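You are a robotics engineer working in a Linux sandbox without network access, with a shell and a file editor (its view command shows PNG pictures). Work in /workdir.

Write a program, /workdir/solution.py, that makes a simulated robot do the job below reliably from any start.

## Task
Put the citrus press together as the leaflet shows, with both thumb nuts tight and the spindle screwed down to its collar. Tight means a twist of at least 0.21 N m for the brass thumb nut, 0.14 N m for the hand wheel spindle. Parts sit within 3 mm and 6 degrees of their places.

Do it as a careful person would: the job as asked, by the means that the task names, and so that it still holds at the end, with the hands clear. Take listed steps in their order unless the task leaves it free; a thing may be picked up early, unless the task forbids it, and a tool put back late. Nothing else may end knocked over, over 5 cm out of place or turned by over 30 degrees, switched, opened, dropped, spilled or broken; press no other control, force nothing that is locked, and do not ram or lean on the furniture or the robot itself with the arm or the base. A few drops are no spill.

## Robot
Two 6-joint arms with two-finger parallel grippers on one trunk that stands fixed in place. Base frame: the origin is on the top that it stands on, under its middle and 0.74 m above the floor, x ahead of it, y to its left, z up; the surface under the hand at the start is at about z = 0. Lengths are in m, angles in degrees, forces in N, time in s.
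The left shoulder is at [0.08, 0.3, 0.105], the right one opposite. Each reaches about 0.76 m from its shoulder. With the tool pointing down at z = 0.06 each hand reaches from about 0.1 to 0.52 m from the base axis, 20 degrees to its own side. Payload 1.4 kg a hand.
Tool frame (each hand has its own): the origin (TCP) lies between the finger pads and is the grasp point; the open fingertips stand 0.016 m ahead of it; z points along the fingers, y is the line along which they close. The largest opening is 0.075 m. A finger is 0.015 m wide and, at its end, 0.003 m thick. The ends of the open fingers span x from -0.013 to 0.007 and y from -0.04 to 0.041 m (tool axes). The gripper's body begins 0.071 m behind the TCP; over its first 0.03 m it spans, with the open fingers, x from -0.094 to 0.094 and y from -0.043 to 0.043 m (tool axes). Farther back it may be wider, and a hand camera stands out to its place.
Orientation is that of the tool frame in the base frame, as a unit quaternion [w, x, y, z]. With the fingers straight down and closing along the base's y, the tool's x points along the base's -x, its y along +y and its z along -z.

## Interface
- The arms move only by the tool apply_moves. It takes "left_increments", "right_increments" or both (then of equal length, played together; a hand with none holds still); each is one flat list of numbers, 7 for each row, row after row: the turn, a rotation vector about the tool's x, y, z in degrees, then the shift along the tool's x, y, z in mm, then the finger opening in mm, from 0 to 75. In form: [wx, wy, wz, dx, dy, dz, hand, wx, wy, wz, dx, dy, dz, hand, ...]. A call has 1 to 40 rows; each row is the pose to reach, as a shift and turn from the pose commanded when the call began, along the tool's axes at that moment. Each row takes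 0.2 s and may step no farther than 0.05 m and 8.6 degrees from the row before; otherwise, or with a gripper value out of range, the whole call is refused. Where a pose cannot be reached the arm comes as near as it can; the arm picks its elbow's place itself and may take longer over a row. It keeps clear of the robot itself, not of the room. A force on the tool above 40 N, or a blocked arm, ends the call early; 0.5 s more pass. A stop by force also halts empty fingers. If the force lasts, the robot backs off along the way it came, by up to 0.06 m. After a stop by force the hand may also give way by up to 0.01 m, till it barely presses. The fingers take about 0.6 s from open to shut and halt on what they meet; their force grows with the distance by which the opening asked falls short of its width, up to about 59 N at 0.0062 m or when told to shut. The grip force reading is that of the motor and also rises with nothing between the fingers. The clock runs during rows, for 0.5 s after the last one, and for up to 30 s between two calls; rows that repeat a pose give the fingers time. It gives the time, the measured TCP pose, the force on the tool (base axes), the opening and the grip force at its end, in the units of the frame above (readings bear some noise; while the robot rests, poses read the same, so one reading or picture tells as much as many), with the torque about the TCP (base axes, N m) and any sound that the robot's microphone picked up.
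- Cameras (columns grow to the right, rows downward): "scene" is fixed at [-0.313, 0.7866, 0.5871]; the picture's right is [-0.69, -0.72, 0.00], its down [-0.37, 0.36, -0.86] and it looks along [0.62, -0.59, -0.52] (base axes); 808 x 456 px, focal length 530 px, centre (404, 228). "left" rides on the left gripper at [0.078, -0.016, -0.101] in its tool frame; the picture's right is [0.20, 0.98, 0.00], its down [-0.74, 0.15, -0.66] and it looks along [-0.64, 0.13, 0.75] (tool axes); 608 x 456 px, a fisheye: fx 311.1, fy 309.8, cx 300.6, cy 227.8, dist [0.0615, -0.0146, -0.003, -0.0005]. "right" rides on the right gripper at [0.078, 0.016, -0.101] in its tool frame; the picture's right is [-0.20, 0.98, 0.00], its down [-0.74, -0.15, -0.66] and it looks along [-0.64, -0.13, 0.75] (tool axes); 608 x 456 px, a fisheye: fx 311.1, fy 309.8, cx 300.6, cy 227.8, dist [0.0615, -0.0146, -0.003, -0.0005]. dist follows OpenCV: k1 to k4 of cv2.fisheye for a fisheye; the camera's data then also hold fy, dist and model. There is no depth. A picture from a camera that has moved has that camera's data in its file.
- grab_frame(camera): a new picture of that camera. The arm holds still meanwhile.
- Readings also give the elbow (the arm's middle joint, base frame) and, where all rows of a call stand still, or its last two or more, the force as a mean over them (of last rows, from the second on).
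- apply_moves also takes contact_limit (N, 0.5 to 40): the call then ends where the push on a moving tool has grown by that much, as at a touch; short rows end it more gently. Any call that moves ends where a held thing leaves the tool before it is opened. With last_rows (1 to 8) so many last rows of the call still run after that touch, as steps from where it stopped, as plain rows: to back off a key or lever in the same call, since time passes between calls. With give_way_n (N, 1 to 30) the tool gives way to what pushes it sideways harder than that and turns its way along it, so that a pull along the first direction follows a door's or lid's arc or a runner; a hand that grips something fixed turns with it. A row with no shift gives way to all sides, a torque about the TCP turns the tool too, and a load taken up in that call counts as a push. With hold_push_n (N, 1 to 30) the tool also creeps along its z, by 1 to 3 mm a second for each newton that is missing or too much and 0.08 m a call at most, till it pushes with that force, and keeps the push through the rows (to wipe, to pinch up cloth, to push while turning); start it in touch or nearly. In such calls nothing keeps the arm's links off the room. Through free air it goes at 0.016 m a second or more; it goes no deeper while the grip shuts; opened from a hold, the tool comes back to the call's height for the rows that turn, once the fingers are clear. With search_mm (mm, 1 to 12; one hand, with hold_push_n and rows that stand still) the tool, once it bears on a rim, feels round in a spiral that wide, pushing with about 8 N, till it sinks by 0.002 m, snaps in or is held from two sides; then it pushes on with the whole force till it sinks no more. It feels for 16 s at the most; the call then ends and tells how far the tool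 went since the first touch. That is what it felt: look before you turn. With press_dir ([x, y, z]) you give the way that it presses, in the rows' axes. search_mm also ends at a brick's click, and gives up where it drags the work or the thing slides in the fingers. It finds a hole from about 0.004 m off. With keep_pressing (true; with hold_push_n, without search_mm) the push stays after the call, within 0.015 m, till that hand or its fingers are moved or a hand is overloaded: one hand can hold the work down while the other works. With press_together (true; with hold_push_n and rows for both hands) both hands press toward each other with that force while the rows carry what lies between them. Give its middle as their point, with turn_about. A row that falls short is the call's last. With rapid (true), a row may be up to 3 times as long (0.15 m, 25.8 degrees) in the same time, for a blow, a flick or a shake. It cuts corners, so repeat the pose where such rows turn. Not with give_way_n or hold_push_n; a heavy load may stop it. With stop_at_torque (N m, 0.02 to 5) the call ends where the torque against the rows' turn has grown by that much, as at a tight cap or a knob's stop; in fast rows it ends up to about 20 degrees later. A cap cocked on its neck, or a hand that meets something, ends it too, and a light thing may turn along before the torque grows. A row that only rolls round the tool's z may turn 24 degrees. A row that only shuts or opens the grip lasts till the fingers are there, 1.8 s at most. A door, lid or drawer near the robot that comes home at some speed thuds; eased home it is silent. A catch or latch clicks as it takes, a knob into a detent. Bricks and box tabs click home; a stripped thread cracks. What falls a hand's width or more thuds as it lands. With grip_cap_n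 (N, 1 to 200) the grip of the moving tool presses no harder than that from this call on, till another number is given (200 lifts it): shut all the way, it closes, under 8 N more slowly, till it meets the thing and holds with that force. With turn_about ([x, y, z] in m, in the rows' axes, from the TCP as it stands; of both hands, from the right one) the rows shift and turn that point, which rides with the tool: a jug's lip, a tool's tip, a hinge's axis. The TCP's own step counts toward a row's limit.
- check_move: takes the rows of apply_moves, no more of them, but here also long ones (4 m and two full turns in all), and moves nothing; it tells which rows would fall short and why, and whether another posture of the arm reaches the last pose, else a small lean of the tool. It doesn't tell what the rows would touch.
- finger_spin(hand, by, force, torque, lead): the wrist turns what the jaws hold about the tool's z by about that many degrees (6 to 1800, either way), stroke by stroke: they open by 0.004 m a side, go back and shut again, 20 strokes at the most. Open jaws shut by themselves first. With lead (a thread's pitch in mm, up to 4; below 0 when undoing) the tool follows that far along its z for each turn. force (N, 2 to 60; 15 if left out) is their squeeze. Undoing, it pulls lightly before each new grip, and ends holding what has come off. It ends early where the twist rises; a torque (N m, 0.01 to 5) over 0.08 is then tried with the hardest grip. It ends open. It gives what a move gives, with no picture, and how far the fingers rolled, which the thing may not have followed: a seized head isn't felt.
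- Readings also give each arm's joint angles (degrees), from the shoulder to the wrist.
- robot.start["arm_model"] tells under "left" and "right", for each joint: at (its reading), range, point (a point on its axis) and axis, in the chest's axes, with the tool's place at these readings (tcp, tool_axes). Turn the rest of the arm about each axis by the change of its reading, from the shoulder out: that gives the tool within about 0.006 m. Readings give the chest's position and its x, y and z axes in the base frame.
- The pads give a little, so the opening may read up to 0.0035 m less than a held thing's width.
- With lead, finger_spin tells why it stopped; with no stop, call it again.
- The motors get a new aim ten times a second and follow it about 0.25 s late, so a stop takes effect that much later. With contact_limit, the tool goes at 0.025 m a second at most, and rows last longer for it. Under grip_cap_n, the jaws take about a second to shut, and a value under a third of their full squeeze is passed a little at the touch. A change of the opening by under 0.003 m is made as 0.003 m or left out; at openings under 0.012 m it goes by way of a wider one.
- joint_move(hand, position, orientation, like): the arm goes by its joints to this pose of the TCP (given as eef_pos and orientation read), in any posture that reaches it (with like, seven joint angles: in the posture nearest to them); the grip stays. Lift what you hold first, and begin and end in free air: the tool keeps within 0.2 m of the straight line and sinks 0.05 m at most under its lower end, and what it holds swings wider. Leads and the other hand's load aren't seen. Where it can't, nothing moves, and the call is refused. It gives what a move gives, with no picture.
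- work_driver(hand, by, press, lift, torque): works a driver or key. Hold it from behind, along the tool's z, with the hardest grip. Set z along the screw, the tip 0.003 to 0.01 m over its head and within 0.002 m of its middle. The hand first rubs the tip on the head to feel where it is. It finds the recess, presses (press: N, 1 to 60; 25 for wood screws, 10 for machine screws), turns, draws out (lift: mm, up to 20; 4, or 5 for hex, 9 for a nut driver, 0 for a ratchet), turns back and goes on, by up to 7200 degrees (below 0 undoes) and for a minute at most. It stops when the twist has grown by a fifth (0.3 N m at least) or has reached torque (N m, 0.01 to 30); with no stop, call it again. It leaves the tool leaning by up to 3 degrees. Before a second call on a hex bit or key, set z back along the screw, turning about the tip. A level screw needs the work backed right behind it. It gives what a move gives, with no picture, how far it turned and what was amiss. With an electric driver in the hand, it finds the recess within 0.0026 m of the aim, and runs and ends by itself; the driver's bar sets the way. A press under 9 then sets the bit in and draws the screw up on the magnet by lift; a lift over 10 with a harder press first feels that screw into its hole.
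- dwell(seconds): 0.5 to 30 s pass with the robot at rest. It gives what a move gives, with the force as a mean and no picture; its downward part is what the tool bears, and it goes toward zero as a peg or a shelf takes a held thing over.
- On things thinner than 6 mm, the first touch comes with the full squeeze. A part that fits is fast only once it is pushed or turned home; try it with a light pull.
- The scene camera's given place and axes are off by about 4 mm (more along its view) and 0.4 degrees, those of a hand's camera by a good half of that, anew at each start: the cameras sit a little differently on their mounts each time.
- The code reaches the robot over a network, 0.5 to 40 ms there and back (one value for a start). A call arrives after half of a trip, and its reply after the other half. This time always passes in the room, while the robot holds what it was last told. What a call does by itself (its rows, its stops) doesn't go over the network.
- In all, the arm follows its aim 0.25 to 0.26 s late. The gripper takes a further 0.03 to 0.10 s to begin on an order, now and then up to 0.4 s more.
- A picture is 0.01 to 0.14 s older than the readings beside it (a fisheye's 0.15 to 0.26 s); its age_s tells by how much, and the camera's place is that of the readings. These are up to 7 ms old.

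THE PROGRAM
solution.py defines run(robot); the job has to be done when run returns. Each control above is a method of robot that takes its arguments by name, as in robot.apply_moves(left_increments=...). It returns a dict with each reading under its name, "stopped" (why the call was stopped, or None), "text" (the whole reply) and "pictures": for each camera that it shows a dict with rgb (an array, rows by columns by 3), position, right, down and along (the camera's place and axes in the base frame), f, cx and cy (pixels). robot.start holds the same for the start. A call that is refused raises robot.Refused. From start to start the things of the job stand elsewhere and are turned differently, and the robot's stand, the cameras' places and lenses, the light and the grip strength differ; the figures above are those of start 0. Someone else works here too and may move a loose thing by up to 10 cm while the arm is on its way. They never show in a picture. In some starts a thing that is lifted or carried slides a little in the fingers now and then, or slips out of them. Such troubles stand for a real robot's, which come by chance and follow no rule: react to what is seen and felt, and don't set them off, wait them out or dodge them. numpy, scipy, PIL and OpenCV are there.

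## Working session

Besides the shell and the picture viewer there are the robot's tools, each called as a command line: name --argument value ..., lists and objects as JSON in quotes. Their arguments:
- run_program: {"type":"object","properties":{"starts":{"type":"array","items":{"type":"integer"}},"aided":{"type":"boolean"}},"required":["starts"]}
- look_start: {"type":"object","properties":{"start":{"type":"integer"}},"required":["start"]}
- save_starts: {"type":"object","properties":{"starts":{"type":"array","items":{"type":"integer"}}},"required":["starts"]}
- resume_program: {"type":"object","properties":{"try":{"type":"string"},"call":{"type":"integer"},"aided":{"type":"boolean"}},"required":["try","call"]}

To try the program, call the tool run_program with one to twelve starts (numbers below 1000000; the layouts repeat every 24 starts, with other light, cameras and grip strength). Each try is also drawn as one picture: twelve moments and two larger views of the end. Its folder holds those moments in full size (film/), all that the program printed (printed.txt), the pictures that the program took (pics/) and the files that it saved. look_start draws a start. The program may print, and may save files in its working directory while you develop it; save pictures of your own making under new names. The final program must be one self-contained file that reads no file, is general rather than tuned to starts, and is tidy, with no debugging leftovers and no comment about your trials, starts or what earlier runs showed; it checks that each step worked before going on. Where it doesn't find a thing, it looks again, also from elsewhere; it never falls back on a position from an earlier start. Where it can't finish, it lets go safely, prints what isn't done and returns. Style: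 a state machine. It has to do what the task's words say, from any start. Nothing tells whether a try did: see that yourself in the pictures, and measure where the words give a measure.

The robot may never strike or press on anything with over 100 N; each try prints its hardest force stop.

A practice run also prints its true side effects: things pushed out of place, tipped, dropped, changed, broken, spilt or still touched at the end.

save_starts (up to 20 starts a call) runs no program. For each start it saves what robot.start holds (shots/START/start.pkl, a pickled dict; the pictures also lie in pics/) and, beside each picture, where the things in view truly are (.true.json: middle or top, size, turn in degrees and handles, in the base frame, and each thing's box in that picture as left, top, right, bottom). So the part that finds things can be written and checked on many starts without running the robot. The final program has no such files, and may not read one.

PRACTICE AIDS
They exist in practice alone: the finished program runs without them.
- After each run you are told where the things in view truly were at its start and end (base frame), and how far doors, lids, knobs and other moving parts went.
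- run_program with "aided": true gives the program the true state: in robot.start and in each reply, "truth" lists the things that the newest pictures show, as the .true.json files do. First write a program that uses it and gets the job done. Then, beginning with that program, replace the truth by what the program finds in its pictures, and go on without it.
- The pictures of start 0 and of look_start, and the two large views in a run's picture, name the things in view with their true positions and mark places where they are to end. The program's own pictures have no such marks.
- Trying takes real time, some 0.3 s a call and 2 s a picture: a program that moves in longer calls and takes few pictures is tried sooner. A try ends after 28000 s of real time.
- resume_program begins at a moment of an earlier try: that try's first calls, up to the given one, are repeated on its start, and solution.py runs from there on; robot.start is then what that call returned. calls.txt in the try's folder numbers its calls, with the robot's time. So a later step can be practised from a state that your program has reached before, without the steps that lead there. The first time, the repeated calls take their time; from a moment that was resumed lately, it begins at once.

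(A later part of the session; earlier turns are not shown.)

```bash
cd /workdir && cat src/50_scene.py src/80_lookout.py
```

```text
# ---------------------------------------------------------------------------------------------
# The scene: where everything is, and how well that is known
# ---------------------------------------------------------------------------------------------
@dataclass(eq=False)
class Thing:
    """A part. Its pose is relative to its holder: the table (None), an arm's tool or another thing."""
    kind: Kind
    slot: slice
    pose: np.ndarray = None
    holder: object = None
    fitted: bool = False  # it has its place in the press
    tight: bool = False  # it has been tightened on its thread
    dropped: bool = False  # it may lie any way up
    agreement: float = 0.0  # how well its outline met the picture when it was last found

    @property
    def name(self):
        return self.kind.name

    def world(self):
        if self.holder is None:
            return self.pose
        return (self.holder.tool() if isinstance(self.holder, Arm) else self.holder.world()) @ self.pose


@dataclass
class Sighting:
    """What one picture says on the twist of a thing against the camera."""
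    twist: np.ndarray
    information: np.ndarray
    pull: np.ndarray
    agreement: float
    count: int


FEW_POINTS = 14
SILL = 90.0  # a sill or the like may stand out of the wall by nearly this much


class Scene:
    def __init__(self, start):
        size = len(CALIBRATION)
        self.arms = [Arm('left', start, 0), Arm('right', start, size)]
        kinds = (BASE, LEAFLET, BOARD, YOKE, SIEVE, CONE, NUT, NUT, SLEEVE, SLEEVE, SPINDLE, CRADLE, FUNNEL, CUP, DOME)
        self.things = [Thing(kind, slice(2 * size + 6 * i, 2 * size + 6 * i + 6)) for i, kind in enumerate(kinds)]
        self.base = self.things[0]
        self.covariance = np.diag(np.r_[CALIBRATION_SPREAD, CALIBRATION_SPREAD, np.zeros(6 * len(kinds))] ** 2)
        self.last_read = {arm: arm.read for arm in self.arms}
        chest = 1000 * np.array(start['chest position'])
        foot = Shape(Lathe([(0, 0), (58, 0), (58, 8), (48, 8), (48, 150), (0, 150)]), box((-37, 37), (-101, 101), (0, 12)))
        mast = Shape(Lathe([(0, 0), (56, 0), (56, 110), (0, 110)]),
                     Block([(x + lean, y, z) for x in (-35, 35) for y in (-35, 35) for lean, z in ((0, 100), (-160, 700))]))
        self.fixtures = [(foot, arm.foot) for arm in self.arms] + [(mast, shift(*chest[:2]))]
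        # Until the wall is found, it may stand anywhere beyond the room that the arms take up at the start.
        normals = turn(Z, np.arange(0, 360, 15))[:, :3, X]
        taken = [(normals @ centres[0].T + radii).max(1) for centres, radii in (arm.balls(arm.q, OPEN) for arm in self.arms)]
        taken += [normals @ arm.foot[:3, 3] + 255 for arm in self.arms]
        self.walls, self.wall_found = np.c_[normals, np.max(taken, 0) + SILL], False

    def other(self, arm):
        return self.arms[arm is self.arms[0]]

    def all(self, kind):
        return [thing for thing in self.things if thing.kind is kind]

    def known(self):
        return [thing for thing in self.things if thing.pose is not None]

    def tall_things(self):
        return [thing for thing in self.known() if thing.kind is LEAFLET]

    # --- the filter ---

    def arm_slopes(self, arm, read, lag, camera=False):
        """How the tool or the camera moves (as a twist in the base frame) with the filter's state."""
        links = link_poses(arm.root, read + arm.joint_error(read, lag))
        slopes = np.zeros((6, len(self.covariance)))
        slopes[:, arm.slot] = np.hstack([joint_twists(links) * term for term in arm.error_terms(read, lag)]
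                                        + [adjoint(arm.root @ shift(z=-105)), adjoint(links[-1] @ arm.mount) * camera])
        return slopes

    def slopes(self, thing):
        """The same for a thing, or for whatever may hold one."""
        if thing is None:
            return np.zeros((6, len(self.covariance)))
        if isinstance(thing, Arm):
            return self.arm_slopes(thing, thing.read, thing.aim - thing.read)
        slopes = self.slopes(thing.holder)
        slopes[:, thing.slot] = adjoint(thing.world())
        return slopes

    def moved(self, arm, read):
        """The passing errors of an arm's joints are forgotten as the joints move."""
        change = np.abs(read - self.last_read[arm])
        self.last_read[arm] = read
        kept = np.exp(-change / 12 - 0.15 * np.tanh(change / 0.3))
        cells = np.arange(arm.slot.start, arm.slot.stop)[PASSING]
        arm.calibration[PASSING] *= kept
        self.covariance[cells] *= kept[:, None]
        self.covariance[:, cells] *= kept
        self.covariance[cells, cells] += (1 - kept ** 2) * CALIBRATION_SPREAD[PASSING] ** 2

    def put(self, thing, world, holder, spread, frame=None):
        """Take a thing to be at a pose from now on, forgetting what was known before."""
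        thing.holder, thing.pose = holder, shift()
        thing.pose = inverse(thing.world()) @ world
        self.covariance[thing.slot] = self.covariance[:, thing.slot] = 0
        self.loosen(thing, spread, frame)

    def loosen(self, thing, spread, frame=None):
        """Allow for a twist of that spread, in the given frame or else upright at the thing's middle."""
        world = thing.world()
        if frame is None:
            frame = shift(*carry(world, [thing.kind.shape.middle * [1, 1, 0.3]])[0])
        root = adjoint(inverse(world) @ frame) * spread
        self.covariance[thing.slot, thing.slot] += root @ root.T

    def doubt(self, thing, point, against):
        """Covariance (3 x 3, base frame) of a point of a thing against another thing or a tool."""
        lever = adjoint(shift(*-carry(thing.world(), [point])[0]))[3:]
        slopes = lever @ (self.slopes(thing) - self.slopes(against))
        return slopes @ self.covariance @ slopes.T

    def relative_slopes(self, view, thing):
        return adjoint(inverse(thing.world())) @ (self.slopes(thing) - self.arm_slopes(view.arm, view.read, view.lag, True))

    def absorb(self, slopes, information, pull):
        """The Kalman update for a measurement in information form."""
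        shared = self.covariance @ slopes.T
        gain = shared @ np.linalg.inv(np.eye(len(pull)) + information @ slopes @ shared)
        change = gain @ pull
        self.covariance -= gain @ information @ shared.T
        self.covariance = (self.covariance + self.covariance.T) / 2
        for arm in self.arms:
            arm.calibration += change[arm.slot]
        for thing in self.known():
            thing.pose = thing.pose @ twisted(change[thing.slot])

    # --- fitting outlines ---

    def hidden(self, view, points, things):
        eye, hidden = view.camera()[:3, 3], view.screened(points)
        for shape, pose in self.fixtures + [(thing.kind.shape, thing.world()) for thing in things]:
            hidden |= shape.hides(carry(inverse(pose), [eye])[0], carry(inverse(pose), points))
        return hidden

    def visible_edges(self, view, thing, world):
        """The edge points (in its own axes) that a thing at that pose would show in the view."""
        shape, relative = thing.kind.shape, inverse(view.camera()) @ world
        middle = carry(relative, [shape.middle])[0]
        if angle_between(middle, np.eye(3)[Z]) > 60 + np.degrees(shape.size / length(middle)) or length(middle) > 800:
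            return np.zeros((2, 0, 3))
        eye = inverse(relative)[:3, 3]
        points, directions = shape.edges(eye, np.clip(length(middle) / 75, max(1.5, shape.size / 45), 12))
        shown = view.lens.covers(view.lens.pixels(carry(relative, points))) & (length(np.cross(unit(points - eye), directions)) > 0.25)
        shown[shown] = ~shape.hides(eye, points[shown])
        others = [other for other in self.known() if other is not thing]
        shown[shown] = ~self.hidden(view, carry(world, points[shown]), others)
        return points[shown], directions[shown]

    def sight(self, view, thing):
        """Fit a thing's outline to a picture, within what is known of its pose. None if too little shows."""
        world = thing.world()
        relative = inverse(view.camera()) @ world
        points, directions = self.visible_edges(view, thing, world)
        if len(points) < FEW_POINTS:
            return None
        slopes = self.relative_slopes(view, thing)
        prior = slopes @ self.covariance @ slopes.T + 1e-6 * np.eye(6)
        outline, twist = Outline(view, relative, points, directions), np.zeros(6)
        doubt = outline.doubt(prior)
        if doubt > 1.5:
            twist = outline.search(prior)
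        for spreads in ((2.5, 2, 1.5), (1.5, 1.2, 1), (1, 0.8, 0.7, 0.7))[0 if doubt > 8 else 1 if doubt > 1.5 else 2:]:
            if twist.any():
                points, directions = self.visible_edges(view, thing, world @ twisted(twist))
                if len(points) < FEW_POINTS:
                    return None
                outline = Outline(view, relative @ twisted(twist), points, directions)
            outline.find_edges(round(2 * spreads[0]) + 2)
            start = twist
            for spread in spreads:
                information, pull = outline.match(twist - start, spread)
                pull = pull + information @ start
                twist = np.linalg.solve(information + np.linalg.inv(prior), pull)
        # The edges of one picture err together: by a shift, by their scale and by a slight turn.
        eye, middle = inverse(relative)[:3, 3], points.mean(0)
        pixel = length(middle - eye) / view.lens.focal[0]
        share = pixel / np.sqrt((length(points - middle) ** 2).mean())
        facing = Rotation.align_vectors([middle - eye], [[0, 0, 1]])[0].as_matrix()
        common = adjoint(pose_of(facing, middle)) * [15 * share, 15 * share, 6 * share, 0.15 * pixel, 0.15 * pixel,
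                                                     0.25 * share * length(middle - eye)]
        weaken = np.linalg.inv(np.eye(6) + information @ common @ common.T)
        return Sighting(twist, weaken @ information, weaken @ pull, outline.agreement.mean(), len(points))

    def measure(self, view, things=None):
        """Update the scene from a picture. Returns the sighting of each thing that should show in it."""
        self.moved(view.arm, view.read)
        sightings = {}
        for thing in self.known() if things is None else things:
            sighting = self.sight(view, thing)
            if sighting:
                sightings[thing] = sighting
                if sighting.agreement > thing.kind.agreement and thing.kind is not LEAFLET:
                    self.absorb(self.relative_slopes(view, thing), sighting.information, sighting.pull)
        self.moved(view.arm, view.arm.read)
        return sightings

    def refit(self, view, thing, spreads, frame=None, least=0.0):
        """Measure a thing that may have shifted by a little, or else by up to about one of the growing spreads.

        Returns whether it was found, or None if too little of it shows.
        """
        before, fits, least = self.state(), [], max(least, thing.kind.agreement)
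        first, *wider = np.asarray(spreads, float)
        for spread, penalty in [(0.1 * first, 0.006), (0.4 * first, 0.024), (first, 0.06)] + [(each, 0.1) for each in wider]:
            self.loosen(thing, spread, frame)
            sighting = self.measure(view, [thing]).get(thing)
            if sighting:
                fits.append((sighting.agreement - penalty, self.state()))
            self.restore(before)
            if not sighting or sighting.agreement > max(0.45, thing.agreement - 0.05):
                break
        if not fits:
            return None
        agreement, state = max(fits, key=lambda fit: fit[0])
        if agreement < least:
            return False
        self.restore(state)
        thing.agreement = agreement
        return True

    # --- finding things ---

    def state(self):
        return (self.covariance.copy(), dict(self.last_read), [arm.calibration.copy() for arm in self.arms],
                [(thing.pose, thing.holder) for thing in self.things])

    def restore(self, state):
        covariance, last_read, calibrations, poses = state
        self.covariance, self.last_read = covariance.copy(), dict(last_read)
        for arm, calibration in zip(self.arms, calibrations):
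            arm.calibration = calibration.copy()
        for thing, (pose, holder) in zip(self.things, poses):
            thing.pose, thing.holder = pose, holder

    def best_views(self, views, thing, count):
        """The views that show the most of a thing from the nearest."""
        world, worth = thing.world(), []
        for view in views:
            points, _ = self.visible_edges(view, thing, world)
            worth.append(len(points) / length(view.camera()[:3, 3] - world[:3, 3]) * (len(points) >= FEW_POINTS))
        return [views[i] for i in np.argsort(worth)[::-1][:count] if worth[i]]

    def try_out(self, thing, guesses, views, holder=None):
        """Fit a thing to several views from each guess (merit, pose, spread). Keep the best, if it is good."""
        before, best, best_score = self.state(), None, thing.kind.agreement
        for merit, pose, spread in guesses:
            self.put(thing, pose, holder, spread)
            chosen = self.best_views(views, thing, 4)
            for view in chosen[:2]:
                self.measure(view, [thing])
            scores = [sighting.agreement for view in chosen[::-1] for sighting in self.measure(view, [thing]).values()]
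            score = np.sum(scores) / (len(scores) + 0.3) + 0.5 * (merit - 0.2)
            if score > best_score:
                best, best_score = self.state(), score
            self.restore(before)
        if best:
            self.restore(best)
            thing.agreement = best_score
        return best is not None

    def free(self, xy):
        """Whether the middle of a further thing could be at these places on the table."""
        points = np.c_[xy, np.full(len(xy), 10)]
        taken = (points @ self.walls[:, :3].T > self.walls[:, 3] - 25).any(1) & self.wall_found
        taken |= np.min([length(points - arm.foot[:3, 3]) for arm in self.arms], 0) > 800
        for shape, pose in self.fixtures + [(thing.kind.shape, thing.world()) for thing in self.known()]:
            inside = carry(inverse(pose), points)
            taken |= ((inside > shape.low - [10, 10, 0]) & (inside < shape.high + 10)).all(1) & (shape.gap(inside) < 35)
        return ~taken

    def detect(self, thing, overhead):
        """Look for a thing on the table where nothing else is. Returns whether it was found."""
        thing.pose, thing.holder, guesses = None, None, []
        for rest in thing.kind.rests[:None if thing.dropped else 1]:
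            spread = [0.02, 0.02, 3 if thing.kind.period else 0.02, 3, 3, 0.1] if rest[Z, Z] > 0.99 else [0.7, 0.7, 4, 3, 3, 0.4]
            guesses += [(merit, pose, spread) for merit, pose in overhead.candidates(thing.kind, rest, self.free)]
        guesses.sort(key=lambda guess: -guess[0])
        guesses = [guess for guess in guesses[:4] if guess[0] > 0.6 * guesses[0][0]]
        return self.try_out(thing, guesses, overhead.views)

    def detect_base(self, views):
        """Find the base in a single picture, as the arms' pictures do not agree before it has calibrated them."""
        guesses = [(*guess, view) for view in views
                   for guess in Overhead(self, [view]).candidates(BASE, shift(), self.free, 1)]
        before = self.state()
        for _, pose, view in sorted(guesses, key=lambda guess: -guess[0])[:3]:
            self.put(self.base, pose, None, [0.02, 0.02, 20, 100, 100, 0.1])
            ray = unit(carry(inverse(pose), [view.camera()[:3, 3]])[0])
            information = np.diag([0, 0, 1, 1, 1, 1]) / 25 - np.outer(np.r_[0, 0, 0, ray], np.r_[0, 0, 0, ray]) / 25
            self.absorb(self.relative_slopes(view, self.base), information, np.zeros(6))
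            sighting = self.measure(view).get(self.base)
            if sighting and sighting.agreement > BASE.agreement + 0.1:
                self.calibrate([other for other in views if other is not view])
                return True
            self.restore(before)
        return False

    def wall_behind(self, leaflet, overhead):
        """The plane of the wall: it stands behind the leaflet, and along the table's edges."""
        wall = overhead.straightest(leaflet.pose) @ shift(y=LEAFLET.shape.high[Y] + 10)
        return np.array([[*wall[:3, Y], wall[:3, Y] @ wall[:3, 3]]])

    def detect_wall(self, views):
        """Look for the leaflet and the wall. They count as found once further pictures show them where they were."""
        leaflet, = self.all(LEAFLET)
        before, leaflet.pose = leaflet.pose, None
        overhead = Overhead(self, views)
        if self.detect(leaflet, overhead):
            wall = self.wall_behind(leaflet, overhead)
            if min(wall[0, 3] - wall[0, :3] @ pose[:3, 3] for pose in [self.base.pose] + [arm.foot for arm in self.arms]) < 100:
                leaflet.pose = None
            elif before is not None and (np.abs(twist_of(inverse(before) @ leaflet.pose)) < [1, 1, 10, 40, 40, 5]).all():
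                self.walls, self.wall_found = wall, True
        return self.wall_found

    def calibrate(self, views):
        """Measure the base in the views, in each turn taking the one that leaves the least room for a mistake."""
        edges = {view: self.visible_edges(view, self.base, self.base.world()) for view in views}
        views = [view for view in views if len(edges[view][0]) > 5 * FEW_POINTS]

        def risk(view):
            slopes = self.relative_slopes(view, self.base)
            outline = Outline(view, inverse(view.camera()) @ self.base.world(), *edges[view])
            return (outline.doubt(slopes @ self.covariance @ slopes.T) + 2) / len(outline.pixels)

        while views:
            view = min(views, key=risk)
            views.remove(view)
            self.measure(view, [self.base])


class Lookout:
    """Finds things on the table, with both hands' cameras."""

    def __init__(self, scene, planner, rig):
        self.scene, self.planner, self.rig = scene, planner, rig
        xy = np.stack(np.meshgrid(np.arange(-190, 800, 35), np.arange(-700, 740, 35)), -1).reshape(-1, 2)
        self.points = np.c_[xy, np.full(len(xy), 12.0)]
        self.begin()

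    def begin(self, near=None):
        """Start a new search with no pictures, above all round a place."""
        self.views, self.near = [], near

    def wanted(self):
        """How much a further picture of each point of the table is wanted."""
        scene, points = self.scene, self.points
        reach = np.min([length(points - arm.foot[:3, 3]) for arm in scene.arms], 0)
        wanted = np.clip((720 - reach) / 120, 0, 1) * scene.free(points[:, :2])
        if self.near is None:
            wanted *= 0.25 + np.exp(-(length((points - [320, 50, 0]) * [1, 0.65, 0]) / 350) ** 2)
        else:
            wanted *= 0.03 + np.exp(-(length((points - self.near)[:, :2]) / 130) ** 2)
        return wanted * np.exp(-sum(self.planner.sight_lines(view, points) for view in self.views) / 0.6)

    def sweep(self, arms, count):
        """Take so many pictures with each arm."""
        for arm in arms:
            self.rig.park(self.scene.other(arm))
            wanted = self.wanted()
            for _ in range(count):
                q = self.planner.vantage(arm, self.points, wanted)
                if q is not None and self.visit(arm, q):
                    wanted *= np.exp(-self.planner.sight_lines(self.views[-1], self.points) / 0.6)

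    def visit(self, arm, q):
        arrived = self.rig.travel(arm, q, OPEN)
        if arrived:
            self.views.append(self.rig.look(arm))
        return arrived

    def study_base(self, arms, count):
        """Calibrate the arms by pictures of the base, from postures unlike those so far."""
        base = self.scene.base
        for arm in arms:
            self.rig.park(self.scene.other(arm))
            for _ in range(count):
                points = carry(base.world(), [(x, y, z) for x in (-80, 80) for y, z in ((-55, 16), (55, 16), (0, 130))])
                so_far = np.array([view.read for view in self.views if view.arm is arm] or [arm.read])
                q = self.planner.viewpoint(arm, points, (270, 430), elevations=(30, 80), subjects=[base], unlike=so_far)
                if q is not None and self.visit(arm, q):
                    self.scene.calibrate(self.views[-1:])

    def missing(self):
        return [thing for thing in self.scene.things if thing.pose is None]

    def recognise(self, overhead):
        """Look for the missing things in the pictures so far."""
        scene = self.scene
        board, = scene.all(BOARD)
        for thing in self.missing():
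            if thing.kind is SLEEVE and board.pose is not None:
                pegs = [peg for peg in board.world() @ PEGS if all(
                    length(other.world()[:3, 3] - peg[:3, 3]) > 20 for other in scene.known() if other.kind is SLEEVE)]
                if scene.try_out(thing, [(0.2, peg, [1, 1, 0.02, 2, 2, 0.5]) for peg in pegs], self.views):
                    continue
            scene.detect(thing, overhead)
```

```bash
cd /workdir && cat dev/hooks.py dev/lays.py dev/st.py dev/calls.py dev/off.py dev/see.py dev/g1.py
```

```text
# ===== DEV HOOKS =====
import pickle, io, time, os, sys, zlib, traceback
np.set_printoptions(precision=2, linewidth=200, suppress=True)
_G = globals()
def _named():
    out = {}
    for k, v in _G.items():
        if isinstance(v, (Kind, Shape)) or (isinstance(v, type) and v.__module__ == Kind.__module__): out[id(v)] = k
    return out
class _P(pickle.Pickler):
    def __init__(s, f): super().__init__(f); s.named = _named()
    def persistent_id(s, o):
        if isinstance(o, _Robot): return 'robot'
        if isinstance(o, type): return None
        return s.named.get(id(o))
    def reducer_override(s, o):
        if isinstance(o, type) and id(o) in s.named: return eval, (s.named[id(o)], _Glob())
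        return NotImplemented
class _Glob: pass
def _dumps(o):
    f = io.BytesIO(); named = _named()
    class P(pickle.Pickler):
        def persistent_id(s, x):
            if isinstance(x, _Robot): return 'robot'
            return named.get(id(x))
        def reducer_override(s, x):
            if not isinstance(x, type) and id(type(x)) in named and hasattr(x, '__dict__') and not isinstance(x, BaseException):
                d = dict(x.__dict__)
                if isinstance(x, View): d['rgb'] = cv2.imencode('.png', x.rgb)[1] if _KEEP_RGB[0] else None
                if isinstance(x, Scene): d.pop('fixtures')
                return object.__new__, (type(x),), d
            return NotImplemented
    P(f, 4).dump(o)
    return f.getvalue()
_KEEP_RGB = [True]
def _loads(b, robot=None):
    class U(pickle.Unpickler):
        def persistent_load(s, k): return robot if k == 'robot' else _G[k]
    return U(io.BytesIO(b)).load()
class _Robot:
    def __init__(s, r, calls=0): s.r = r; s.start = r.start; s.Refused = r.Refused; s.calls = calls; s.last = r.start; s.truth = r.start.get('truth'); s.t = r.start.get('time_s', 0)
    def __getattr__(s, n):
        def f(**k):
            if s.t > CAP[0]: raise _Stop('time')
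            s.calls += 1
            rep = getattr(s.r, n)(**k)
            if n != 'grab_frame': s.last = rep
            if rep.get('truth'): s.truth = rep['truth']
            s.t = rep.get('time_s', s.t)
            _log(('call', s.calls, n, k, {a: b for a, b in rep.items() if a not in ('pictures', 'text', 'truth')}, rep['text'] if rep.get('stopped') or 'sound' in str(list(rep)) else None))
            return rep
        return f
def _log(e):
    with open('log.pkl', 'ab') as f: pickle.dump(e, f)
def dbg(*a):
    with open('dbg.txt', 'a') as f: print(f'[{_R[0].calls} {_R[0].t:.0f}s]' if _R[0] else '', *a, file=f)
_R = [None]
_look = Rig.look
def _look_logged(self, arm):
    v = _look(self, arm); v.call = self.robot.calls
    _KEEP_RGB[0] = True
    _log(('view', self.robot.calls, zlib.compress(_dumps((self.scene, v)), 1), self.robot.truth))
    return v
Rig.look = _look_logged
def _truth_errors(job):
    T = _R[0].truth or []
    names = {'press base': BASE, 'steel juice cup': CUP, 'yellow pulp sieve': SIEVE, 'funnel cradle': CRADLE, 'press funnel': FUNNEL, 'orange reamer cone': CONE, 'press dome': DOME, 'green yoke': YOKE, 'long black sleeve': SLEEVE, 'hand wheel spindle': SPINDLE, 'brass thumb nut': NUT, 'beech peg board': BOARD, 'leaflet': LEAFLET}
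    e = job.errand
    if not e or e.thing.pose is None: return ''
    c = [np.array(t['centre']) * 1000 - carry(e.thing.world(), [e.thing.kind.shape.middle])[0] for t in T if names.get(t['name']) is e.thing.kind]
    b = [np.array(t['centre']) * 1000 - carry(job.scene.base.world(), [BASE.shape.middle])[0] for t in T if t['name'] == 'press base']
    if b: job._off = b[0]
    return (min(c, key=length) - getattr(job, '_off', 0)).round(1) if c else ''
class _Stop(Exception): pass
def _wrap(name):
    method = getattr(Job, name)
    def state(self):
        _KEEP_RGB[0] = name in ('find_base', 'find_parts', 'search')
        views = self.lookout.views
        if not _KEEP_RGB[0]: self.lookout.views = []
        _log(('state', _R[0].calls, name, zlib.compress(_dumps(self), 1)))
        self.lookout.views = views
        e = self.errand
        dbg(name, *((e.thing.name, e.arm.name, 'tilt %.0f' % angle_between(e.hold.tool[:3, 2], -np.eye(3)[2]), 'w', e.hold.width, 'relay' * (e.spot is not None)) if e and name == 'reach' else ()), 'cpu %.0f' % time.process_time())
        if name in STOP_AT or name == 'choose' and len(self.steps) <= LEFT[0]: raise _Stop(name)
        return method(self)
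    state.__name__ = name
    setattr(Job, name, state)
STOP_AT, LEFT, CAP = [], [-1], [2300]
for _n in 'get_up find_base find_parts search choose reach grasp deliver set_down line_up lower release start_thread take_up screw tighten check recover retreat set_aside finish free_up'.split():
    if hasattr(Job, _n): _wrap(_n)
_measure = Scene.measure
def _measure_logged(self, view, things=None):
    o = _measure(self, view, things)
    if sys._getframe(1).f_code.co_name not in ('try_out',):
        dbg('    see', getattr(view, 'call', ''), view.arm.name[0], ' '.join('%s:%.2f' % (t.name[:4], s.agreement) for t, s in o.items()))
    return o
Scene.measure = _measure_logged
_print = print
def print(*a, **k):
    _print(*a, **k)
    if 'file' not in k: dbg('PRINT', *a)
def tr(name, z=.1):
    return [(np.round(np.array(t['centre']) * 1000).astype(int).tolist(), t['yaw'], t['tilt']) for t in _R[0].truth or [] if name in t['name'] and t['centre'][2] > z]
RESUME = None
def run(robot):
    if RESUME:
        ent = []
        with open(f'/workdir/runs/{RESUME[0]}/log.pkl', 'rb') as f:
            while True:
                try: e = pickle.load(f)
                except EOFError: break
                if e[0] == 'start': start = e[1]
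                if e[0] == 'state' and e[1] == RESUME[1]: ent.append(e)
        e = ent[0] if len(RESUME) < 3 else ([x for x in ent if x[2] == RESUME[2]] or ent)[-1]
        robot = _R[0] = _Robot(robot, e[1]); _log(('start', start))
        job = _loads(zlib.decompress(e[3]), robot); job.scene.fixtures = Scene(start).fixtures
        for v in job.lookout.views: v.rgb = cv2.imdecode(v.rgb, 1)
        def same(h, kind): return next((x for x in kind.holds if np.allclose(x.tool, h.tool)), h)
        job.steps = STEPS[len(STEPS) - len(job.steps):] if job.steps else []
        state = getattr(job, RESUME[2] if len(RESUME) > 2 else e[2])
    else:
        robot = _R[0] = _Robot(robot); _log(('start', dict(robot.start)))
        job = Job(robot); state = job.get_up
    try: job.run(state)
    except _Stop as stop: _print('DEV STOP', stop)
    finally: job.lookout.views = []; _log(('state', robot.calls, 'end', zlib.compress(_dumps(job), 1))); _print('time', round(robot.t), 'cpu', round(time.process_time()), 'left', [s.kind.name for s in job.steps][:2])
exec(open('/workdir/dev/st.py').read())
LAY=pickle.load(open('/workdir/dev/layouts.pkl','rb'))
def scene_of(s,upto=0):
    T,sp=LAY[s];sc=Scene(start_of(s));seed(sc,T);lf=sc.things[1];turned=abs(heading(lf.pose[:3,1]))>25
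    a=np.radians(-45 if turned else 0);n=np.array([np.cos(a),np.sin(a),0]);sc.walls=np.array([[*n,n@lf.pose[:3,3]+106]]);sc.wall_found=True
    t=[t for t in T if 'spindle' in t['name']][0];h=heading(sp[:3,Z]) if s!=14 else 170
    P=turn(Z,h)@(SPINDLE.rests[0] if t['tilt']<76 else shift(z=13.5)@turn(Y,81));P[:2,3]+=np.array(t['centre'][:2])*1000-carry(P,[SPINDLE.shape.middle])[0,:2];sc.all(SPINDLE)[0].pose=P
    pl=Planner(sc);pl.floor=CRUISE
    for a in sc.arms: a.read=a.aim=a.reading_for(HIGH+[35*a.side,0,0,0,0,0])
    for step in STEPS[:upto]:
        th=[t for t in sc.all(step.kind) if not t.fitted][0];sc.put(th,sc.base.pose@step.seat,sc.base,[0]*6);th.fitted=True
    return sc,pl
def seat_of(sc,step): return Place(sc.base.pose@step.seat,step.narrows[0]-step.seat[2,3]+7,sc.base,step.thread is not None)
def tilt_of(h): return int(round(angle_between(h.tool[:3,2],-np.eye(3)[2])))
"""helpers: job snapshot at a state"""
exec(open('/workdir/dev/off.py').read())
def job_at(run,call,name=None):
    out=None
    for e in entries(run):
        if e[0]=='start': st=e[1]
        if e[0]=='state' and e[1]<=call and (name is None or e[2]==name): out=e
    job=_loads(zlib.decompress(out[3]));job.scene.fixtures=Scene(st).fixtures
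    job.steps=STEPS[len(STEPS)-len(job.steps):]
    print('at',out[1],out[2]);return job
def dbg(*a): print(*a)
def layout(sc):
    for t in sc.known(): w=t.world();print('  %-10s'%t.name,w[:3,3].round(),'yaw %.0f'%heading(w[:3,X] if w[2,2]>.7 else w[:3,Z]),'in' if t.holder else '')
    print('  wall',sc.walls if sc.wall_found else None,'feet',[a.foot[:3,3].round() for a in sc.arms])
"""calls.py RUN c0 c1: brief list of calls"""
import pickle,sys,numpy as np
np.set_printoptions(precision=2,suppress=True,linewidth=200)
run,c0,c1=sys.argv[1],int(sys.argv[2]),int(sys.argv[3])
with open(f'/workdir/runs/{run}/log.pkl','rb') as f:
    while 1:
        try: e=pickle.load(f)
        except EOFError: break
        if e[0]=='call' and c0<=e[1]<=c1:
            k,r=e[3],e[4]
            if e[2]!='apply_moves': print(e[1],e[2],k);continue
            a='left' if 'left_increments' in k else 'right';R=np.reshape(k[a+'_increments'],(-1,7))
            print(e[1],a,len(R),'rows grips',R[[0,len(R)//4,-1],6],{x:y for x,y in k.items() if 'incr' not in x},'t',r['time_s'],'pos',np.array(r[a+'_eef_pos'])*1000,'open',r[a+'_opening'],r[a+'_gripper_force'],'F',r[a+'_force'],(r['stopped'] or '')[:70],[(x,r[x]) for x in r if 'sound' in x or 'reach' in x])
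"""offline helpers: load the src library and replay recorded pictures"""
import pickle,glob,sys,time,numpy as np,cv2
sys.path.insert(0,'/workdir/dev')
for f in sorted(glob.glob('/workdir/src/*.py')): exec(compile(open(f).read(),f,'exec'))
np.set_printoptions(precision=2,linewidth=220,suppress=True)
NAMES={'press base':BASE,'steel juice cup':CUP,'yellow pulp sieve':SIEVE,'funnel cradle':CRADLE,'press funnel':FUNNEL,'orange reamer cone':CONE,'press dome':DOME,'green yoke':YOKE,'long black sleeve':SLEEVE,'hand wheel spindle':SPINDLE,'brass thumb nut':NUT,'beech peg board':BOARD,'leaflet':LEAFLET}
def true_pose(t):
    k=NAMES[t['name']];c=np.array(t['centre'])*1000
    return shift(*c)@turn(Z,t['yaw'])@turn(Y,t['tilt'])@shift(z=-t['size'][2]*500)
def old_views(run,scene):
    import lib0
    L=pickle.load(open(f'/workdir/runs/{run}/log.pkl','rb'));V=[];arms={a.name:a for a in scene.arms}
    for e in L:
        if e[0]=='move':
            for a in scene.arms: a.take(e[4])
            arms[e[1]].aim=lib0.ik(e[1],e[2],e[3])
        if e[0]=='pic':
            p=dict(e[3]);p['rgb']=cv2.imdecode(p['png'],1)[:,:,::-1].copy();v=View(p,arms[e[1]],scene.other(arms[e[1]]));v.truth=e[5];v.tag=e[2];V.append(v)
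    return V
def start_of(s): return pickle.load(open(f'/workdir/shots/{s}/start.pkl','rb'))
def overlay(scene,v,k=2,things=None,flip=True):
    im=cv2.resize((255*(v.rgb[:,:,::-1]/255.)**.75).astype(np.uint8),None,fx=k,fy=k,interpolation=cv2.INTER_CUBIC)
    for t in things or scene.known():
        w=t.world();P,_=scene.visible_edges(v,t,w)
        for u in v.lens.pixels(carry(inverse(v.camera())@w,P)):
            u=((u+.5)*k).astype(int);im[u[1]-(k>2):u[1]+1,u[0]-(k>2):u[0]+1]=(0,0,255) if t.kind.colour not in('orange',) else (255,0,0)
    return cv2.rotate(im,cv2.ROTATE_180) if flip else im
def grid(ims,n,path='/tmp/a.png'):
    h=max(i.shape[0] for i in ims);w=max(i.shape[1] for i in ims)
    ims=[cv2.copyMakeBorder(i,0,h-i.shape[0],0,w-i.shape[1],cv2.BORDER_CONSTANT) for i in ims]
    while len(ims)%n: ims.append(np.zeros_like(ims[0]))
    cv2.imwrite(path,np.vstack([np.hstack(ims[i:i+n]) for i in range(0,len(ims),n)]))
def seed(scene,T,noise=0):
    used=set()
    for t in T:
        if t['name'] not in NAMES: continue
        th=[x for x in scene.all(NAMES[t['name']]) if x not in used][0];used.add(th)
        th.true=true_pose(t);scene.put(th,shift(*RANDOM.normal(size=2)*noise)@th.true,None,[.02,.02,3*bool(th.kind.period),3+noise,3+noise,.1] if th.kind is not SPINDLE else [2,2,3,3,3,1])
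import zlib,io
_hk=open('/workdir/dev/hooks.py').read()
exec(_hk[:_hk.index('class _Robot')].replace("_G = globals()","_G = globals()\nclass _Robot: pass"))
def entries(run):
    with open(f'/workdir/runs/{run}/log.pkl','rb') as f:
        while 1:
            try: yield pickle.load(f)
            except EOFError: return
def snap(e,start):
    sc,v=_loads(zlib.decompress(e[2]));sc.fixtures=Scene(start).fixtures;v.rgb=cv2.imdecode(v.rgb,1);v.truth=e[3];return sc,v
def views_of(run):
    """fresh scene + all views of a run, bound to it"""
    V=[]
    for e in entries(run):
        if e[0]=='start': st=e[1];sc=Scene(st)
        if e[0]=='view':
            _,v=snap(e,st);v.arm=sc.arms[v.arm.side<0];v.lens=v.arm.lens;v.arm_balls=getattr(v,'arm_balls',None) or v.other_arm;V.append(v)
    T={(t['name'],tuple(t['centre'])):t for t in st.get('truth',[])+[t for v in V for t in v.truth or []]}
    return sc,V,list(T.values()),st
def why(sc,arm,q,opening,ignore=(),load=()):
    c,r=arm.balls(q,opening,load);c=c[0];n0=len(load);out=[((c[:,2]-r)[30+n0:-4].min(),'floor',(c[:,2]-r)[30+n0:-4].argmin()+30+n0)]
    for n,(sh,p) in [('fix',f) for f in sc.fixtures]+[(t.name,(t.kind.shape,t.world())) for t in sc.known() if t not in ignore]:
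        g=sh.gap(carry(inverse(p),c));g=np.where(g<45,g-r,99)[:-4 if n=='fix' else None];out.append((g.min(),n,g.argmin()))
    g=(sc.walls[:,3]-c@sc.walls[:,:3].T).min(1)-r;g=np.minimum(g,6+14*g/SILL);out.append((g.min(),'wall',g.argmin()))
    out.append((2*arm.body_gap(q)[0]-15,'body',0))
    return [(round(g),n,int(i)-n0,c[i].round().astype(int).tolist()) for g,n,i in sorted(out)[:2]]
"""see.py RUN call[:zoom] ... -> /tmp/a.png : pictures with the scene (after measuring) drawn in"""
exec(open('/workdir/dev/off.py').read())
run=sys.argv[1];want={int(a.split(':')[0]):a.split(':')[1:] for a in sys.argv[2:]};ims=[]
for e in entries(run):
    if e[0]=='start': st=e[1]
    if e[0]=='view' and e[1] in want:
        sc,v=snap(e,st);o=sc.measure(v);z=want[e[1]]
        print(e[1],v.arm.name,{t.name:(round(float(s.agreement),2),s.count) for t,s in o.items()})
        if z:
            th=[t for t in sc.known() if t.name.startswith(z[0])];held=[t for t in th if isinstance(t.holder,Arm)]
            u=[v.lens.pixels(carry(inverse(v.camera())@t.world(),[t.kind.shape.middle]))[0] for t in held or th]
            u=min(u,key=lambda u:length(u-v.lens.centre));k=int(z[1]) if len(z)>1 else 4
            im=overlay(sc,v,k,flip=False);x,y=(u*k).astype(int);x=np.clip(x,300,im.shape[1]-300);y=np.clip(y,225,im.shape[0]-225)
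            im=cv2.rotate(im[y-225:y+225,x-300:x+300],cv2.ROTATE_180)
        else: im=overlay(sc,v,1)
        ims.append(cv2.putText(im.copy(),str(e[1]),(5,20),0,.6,(0,255,255),2))
grid(ims,2 if len(ims)>1 else 1)
"""g1.py RUN part c0 c1: tool vs part at views; calls"""
exec(open('/workdir/dev/off.py').read())
run,name,c0,c1=sys.argv[1],sys.argv[2],int(sys.argv[3]),int(sys.argv[4])
for e in entries(run):
    if e[0]=='start': st=e[1]
    if e[0]=='call' and c0<=e[1]<=c1 and e[2]!='grab_frame':
        k=e[3];a='left' if 'left_increments' in k else 'right';r=np.reshape(k[a+'_increments'],(-1,7));R=e[4]
        print(e[1],a,len(r),'last',r[-1].round(1),'pos',(np.array(R[a+'_eef_pos'])*1000).round(1),'F',R[a+'_force'],'open',R[a+'_opening'],R[a+'_gripper_force'],{x:y for x,y in k.items() if 'incr' not in x},R['stopped'] or '',[R[x] for x in R if 'sound' in x and R[x]] or '')
    if e[0]=='view' and c0<=e[1]<=c1:
        sc,v=snap(e,st);th=[t for t in sc.known() if t.name.startswith(name)]
        if not th: continue
        th=min(th,key=lambda t:length(t.world()[:3,3]-v.arm.tool()[:3,3]))
        sc.measure(v)
        T=[t for t in v.truth or [] if NAMES.get(t['name']) is th.kind]
        print('  view',e[1],v.arm.name,'part in tool',(inverse(v.arm.tool())@th.world())[:3,3].round(1),'tool-part',(v.arm.tool()-th.world())[:3,3].round(1),'est',carry(th.world(),[th.kind.shape.middle])[0].round(1),'true',[((np.array(t['centre'])*1000).round(0).tolist(),t['yaw'],t['tilt']) for t in T],'mount',v.arm.calibration[MOUNT].round(1))
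```

```bash
cd /workdir && ls runs | tail -15; for s in 19 22; do echo == $s; cat runs/017_start$s/printed.txt | head -20; grep -n "PRINT\|take_up\|swing \|stroke\|height\|tighten" runs/017_start$s/dbg.txt | cut -c1-170 | head -70; done
```

```text
015_start9
016_start0
016_start2
017_start12
017_start13
017_start14
017_start15
017_start16
017_start17
017_start18
017_start19
017_start20
017_start21
017_start22
017_start23
== 19
screw: the fingers have lost the nut
screw: the fingers have lost the nut
The press is put together.
time 1664 cpu 70 left []
411:[316 583s] take_up cpu 51
412:[319 593s]   swing left tilt 60 82.5
416:[322 601s]   stroke 7.4 open 0.0 swung 69 Tz 0.02
417:[322 601s] PRINT screw: the fingers have lost the nut
420:[324 604s] take_up cpu 52
421:[327 614s]   swing right tilt 44 67.5
427:[330 624s]   stroke 7.5 open 0.0 swung 68 Tz -0.01
428:[330 624s] PRINT screw: the fingers have lost the nut
431:[332 628s] take_up cpu 52
432:[335 637s]   swing left tilt 68 67.5
438:[338 646s]   stroke 7.1 open 27.5 swung 67 Tz 0.08
439:[340 655s]   stroke 6.8 open 27.1 swung 67 Tz 0.02
440:[342 664s]   stroke 6.6 open 26.8 swung 67 Tz -0.11
441:[344 673s]   stroke 6.4 open 27.1 swung 67 Tz 0.00
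442:[346 682s]   stroke 6.1 open 26.8 swung 67 Tz 0.06
445:[348 686s]   height 5.91 of 5.88 [([462, -26, 242], -51.0, 0)]
446:[349 692s]   stroke 5.9 open 26.8 swung 67 Tz 0.04
447:[351 701s]   stroke 5.7 open 26.8 swung 67 Tz 0.01
448:[353 710s]   stroke 5.4 open 27.1 swung 67 Tz -0.07
449:[355 720s]   stroke 5.2 open 26.8 swung 67 Tz 0.10
450:[357 729s]   stroke 5.0 open 26.8 swung 67 Tz 0.04
453:[359 733s]   height 4.91 of 4.74 [([462, -26, 241], 9.0, 0)]
454:[360 738s]   stroke 4.9 open 27.1 swung 67 Tz 0.08
455:[362 748s]   stroke 4.7 open 26.8 swung 67 Tz 0.02
456:[364 757s]   stroke 4.4 open 27.1 swung 67 Tz -0.03
457:[366 766s]   stroke 4.2 open 26.8 swung 67 Tz 0.05
458:[368 775s]   stroke 4.0 open 26.8 swung 67 Tz 0.16
463:[370 779s]   height 3.82 of 3.73 [([462, -26, 240], 69.0, 0)]
464:[371 785s]   stroke 3.8 open 27.1 swung 67 Tz 0.01
465:[373 794s]   stroke 3.6 open 27.1 swung 67 Tz 0.07
466:[375 804s]   stroke 3.4 open 27.1 swung 67 Tz -0.06
467:[377 813s]   stroke 3.1 open 26.8 swung 67 Tz 0.11
468:[379 822s]   stroke 2.9 open 27.1 swung 67 Tz 0.01
471:[381 826s]   height 2.70 of 2.65 [([462, -26, 239], 129.0, 0)]
472:[382 831s]   stroke 2.7 open 27.1 swung 67 Tz 0.03
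473:[384 840s]   stroke 2.5 open 26.8 swung 67 Tz 0.12
474:[386 850s]   stroke 2.2 open 26.8 swung 67 Tz -0.15
475:[388 859s]   stroke 2.0 open 26.8 swung 67 Tz 0.09
476:[390 868s]   stroke 1.8 open 26.8 swung 67 Tz 0.02
479:[392 872s]   height 1.64 of 1.52 [([462, -26, 238], -171.0, 0)]
480:[393 878s]   stroke 1.6 open 27.1 swung 67 Tz -0.03
481:[395 888s]   stroke 1.4 open 27.1 swung 67 Tz 0.14
482:[397 897s]   stroke 1.2 open 26.8 swung 67 Tz -0.04
483:[399 906s]   stroke 0.9 open 26.8 swung 67 Tz 0.03
484:[401 915s]   stroke 0.7 open 26.8 swung 67 Tz -0.01
487:[403 919s]   height 0.68 of 0.47 [([462, -26, 237], -111.0, 0)]
488:[404 925s]   stroke 0.7 open 27.1 swung 67 Tz 0.06
489:[406 934s]   stroke 0.4 open 26.8 swung 67 Tz 0.01
490:[408 943s]   stroke 0.2 open 27.1 swung 67 Tz 0.00
491:[410 952s]   stroke 0.0 open 27.5 swung 67 Tz 0.04
492:[412 962s]   stroke 0.0 open 27.3 swung 67 Tz 0.04
495:[414 966s]   height -0.13 of -0.49 [([462, -26, 236], 16.0, 0)]
496:[414 966s] tighten cpu 56
497:[418 984s]   tighten True swung 38 Tz 0.27 - 0.09 grip 60.2
499:[422 992s]   tighten True swung 8 Tz 0.03 - 0.09 grip 60.2
545:[455 1052s] take_up cpu 59
546:[458 1060s]   swing left tilt 68 120.0
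552:[461 1070s]   stroke 7.3 open 26.6 swung 120 Tz -0.03
553:[463 1082s]   stroke 6.9 open 26.6 swung 119 Tz 0.04
554:[465 1094s]   stroke 6.4 open 26.8 swung 120 Tz 0.03
555:[467 1106s]   stroke 6.0 open 26.6 swung 120 Tz -0.05
556:[469 1119s]   stroke 5.6 open 26.8 swung 120 Tz -0.10
559:[471 1124s]   height 4.87 of 5.19 [([323, -65, 241], 144.0, 0), ([462, -26, 236], -19.0, 0)]
560:[472 1131s]   stroke 4.9 open 26.8 swung 120 Tz 0.02
561:[474 1144s]   stroke 4.5 open 26.8 swung 120 Tz 0.06
562:[476 1156s]   stroke 4.0 open 26.6 swung 120 Tz 0.03
563:[478 1169s]   stroke 3.6 open 26.6 swung 120 Tz 0.05
564:[480 1181s]   stroke 3.2 open 26.8 swung 120 Tz 0.10
567:[482 1187s]   height 3.01 of 2.79 [([323, -65, 239], -96.0, 0), ([462, -26, 236], -19.0, 0)]
568:[483 1194s]   stroke 3.0 open 26.8 swung 120 Tz 0.03
== 22
screw: the fingers have lost the nut
recover: the right arm was stopped (right hand out of reach, approached as far as the arm can: row 3 (row 3: the arm would meet the other arm; short by 0.007 m and 0.0 degrees))
screw: the right arm was stopped (right hand out of reach, approached as far as the arm can: row 18 (row 18: the arm would meet the other arm; short by 0.001 m and 4.0 degrees))
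recover: the right arm was stopped (right hand out of reach, approached as far as the arm can: row 1 (row 1: the arm would meet the other arm; short by 0.023 m and 6.0 degrees))
screw: the fingers have lost the nut
recover: the right arm was stopped (stopped in row 4 (right hand): the force on the tool passed its limit at 40 N (the readings are from after the stop) (forearm on the other arm); the commanded pose is now the measured one)
screw: the fingers have lost the nut
take_up: the nut does not show on its thread
recover: the left arm cannot reach there
Not done: nut, spindle
time 1097 cpu 57 left ['nut', 'spindle']
401:[326 610s] take_up cpu 50
402:[329 620s]   swing left tilt 38 97.5
407:[332 629s]   stroke 7.8 open 27.2 swung 97 Tz 0.02
408:[334 640s]   stroke 7.5 open 27.4 swung 97 Tz 0.06
409:[336 651s]   stroke 7.1 open 27.4 swung 97 Tz 0.10
410:[338 662s]   stroke 6.8 open 27.2 swung 97 Tz 0.08
411:[340 673s]   stroke 6.5 open 26.9 swung 97 Tz 0.06
414:[342 678s]   height 6.31 of 6.11 [([309, 174, 241], -179.0, 0)]
415:[343 684s]   stroke 6.3 open 26.9 swung 97 Tz 0.08
416:[345 695s]   stroke 6.0 open 26.9 swung 97 Tz 0.11
417:[347 706s]   stroke 5.6 open 27.0 swung 97 Tz 0.03
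418:[349 716s]   stroke 5.3 open 26.9 swung 97 Tz 0.08
419:[351 727s]   stroke 5.0 open 27.4 swung 97 Tz 0.08
422:[353 732s]   height 4.65 of 4.62 [([309, 174, 240], 83.0, 0)]
423:[354 738s]   stroke 4.6 open 27.5 swung 97 Tz 0.03
424:[356 749s]   stroke 4.3 open 27.4 swung 97 Tz 0.09
425:[358 760s]   stroke 4.0 open 26.9 swung 97 Tz 0.06
426:[360 771s]   stroke 3.6 open 27.0 swung 97 Tz 0.06
427:[362 782s]   stroke 3.3 open 27.5 swung 97 Tz 0.03
430:[364 787s]   height 3.00 of 2.96 [([309, 174, 238], -37.0, 0)]
431:[365 793s]   stroke 3.0 open 27.5 swung 97 Tz 0.11
432:[367 804s]   stroke 2.7 open 27.5 swung 97 Tz 0.11
433:[369 815s]   stroke 2.3 open 26.7 swung 97 Tz 0.03
434:[371 826s]   stroke 2.0 open 27.0 swung 96 Tz 0.07
435:[373 836s]   stroke 1.7 open 27.4 swung 97 Tz 0.11
438:[375 841s]   height 1.26 of 1.31 [([309, 174, 237], -157.0, 0)]
439:[376 848s]   stroke 1.3 open 27.5 swung 97 Tz 0.12
440:[378 858s]   stroke 0.9 open 27.4 swung 96 Tz 0.20
441:[380 869s]   stroke 0.6 open 27.0 swung 96 Tz 0.07
442:[382 880s]   stroke 0.3 open 27.4 swung 97 Tz 0.11
443:[384 891s]   stroke 0.0 open 27.4 swung 97 Tz 0.12
446:[386 896s]   height 0.62 of -0.43 [([309, 174, 236], 25.0, 0)]
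447:[386 896s] tighten cpu 52
448:[390 917s]   tighten True swung 41 Tz 0.04 - 0.05 grip 52.7
450:[394 925s]   tighten True swung 12 Tz 0.11 - 0.05 grip 54.8
497:[431 984s] take_up cpu 55
498:[433 990s]   swing right tilt 68 120.0
504:[436 1000s]   stroke 7.2 open 27.2 swung 120 Tz 0.04
505:[438 1011s]   stroke 6.8 open 0.0 swung 120 Tz 0.04
506:[438 1011s] PRINT screw: the fingers have lost the nut
508:[440 1014s] PRINT recover: the right arm was stopped (right hand out of reach, approached as far as the arm can: row 3 (row 3: the arm would meet the other arm; short
511:[440 1014s] take_up cpu 55
512:[442 1021s]   swing right tilt 68 97.5
516:[445 1032s] PRINT screw: the right arm was stopped (right hand out of reach, approached as far as the arm can: row 18 (row 18: the arm would meet the other arm; short
518:[447 1034s] PRINT recover: the right arm was stopped (right hand out of reach, approached as far as the arm can: row 1 (row 1: the arm would meet the other arm; short
521:[447 1034s] take_up cpu 56
522:[449 1039s]   swing right tilt 68 75.0
526:[452 1050s]   stroke 6.5 open 0.0 swung 71 Tz 0.31
527:[452 1050s] PRINT screw: the fingers have lost the nut
529:[455 1054s] PRINT recover: the right arm was stopped (stopped in row 4 (right hand): the force on the tool passed its limit at 40 N (the readings are from after the s
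532:[455 1054s] take_up cpu 56
533:[457 1059s]   swing right tilt 44 60.0
539:[460 1068s]   stroke 6.8 open 26.7 swung 60 Tz -0.02
540:[462 1078s]   stroke 6.6 open 0.0 swung 60 Tz -0.02
541:[462 1078s] PRINT screw: the fingers have lost the nut
544:[464 1082s] take_up cpu 57
545:[467 1091s]   swing left tilt 44 52.5
550:[468 1091s] PRINT take_up: the nut does not show on its thread
552:[469 1093s] PRINT recover: the left arm cannot reach there
556:[470 1097s] PRINT Not done: nut, spindle
```

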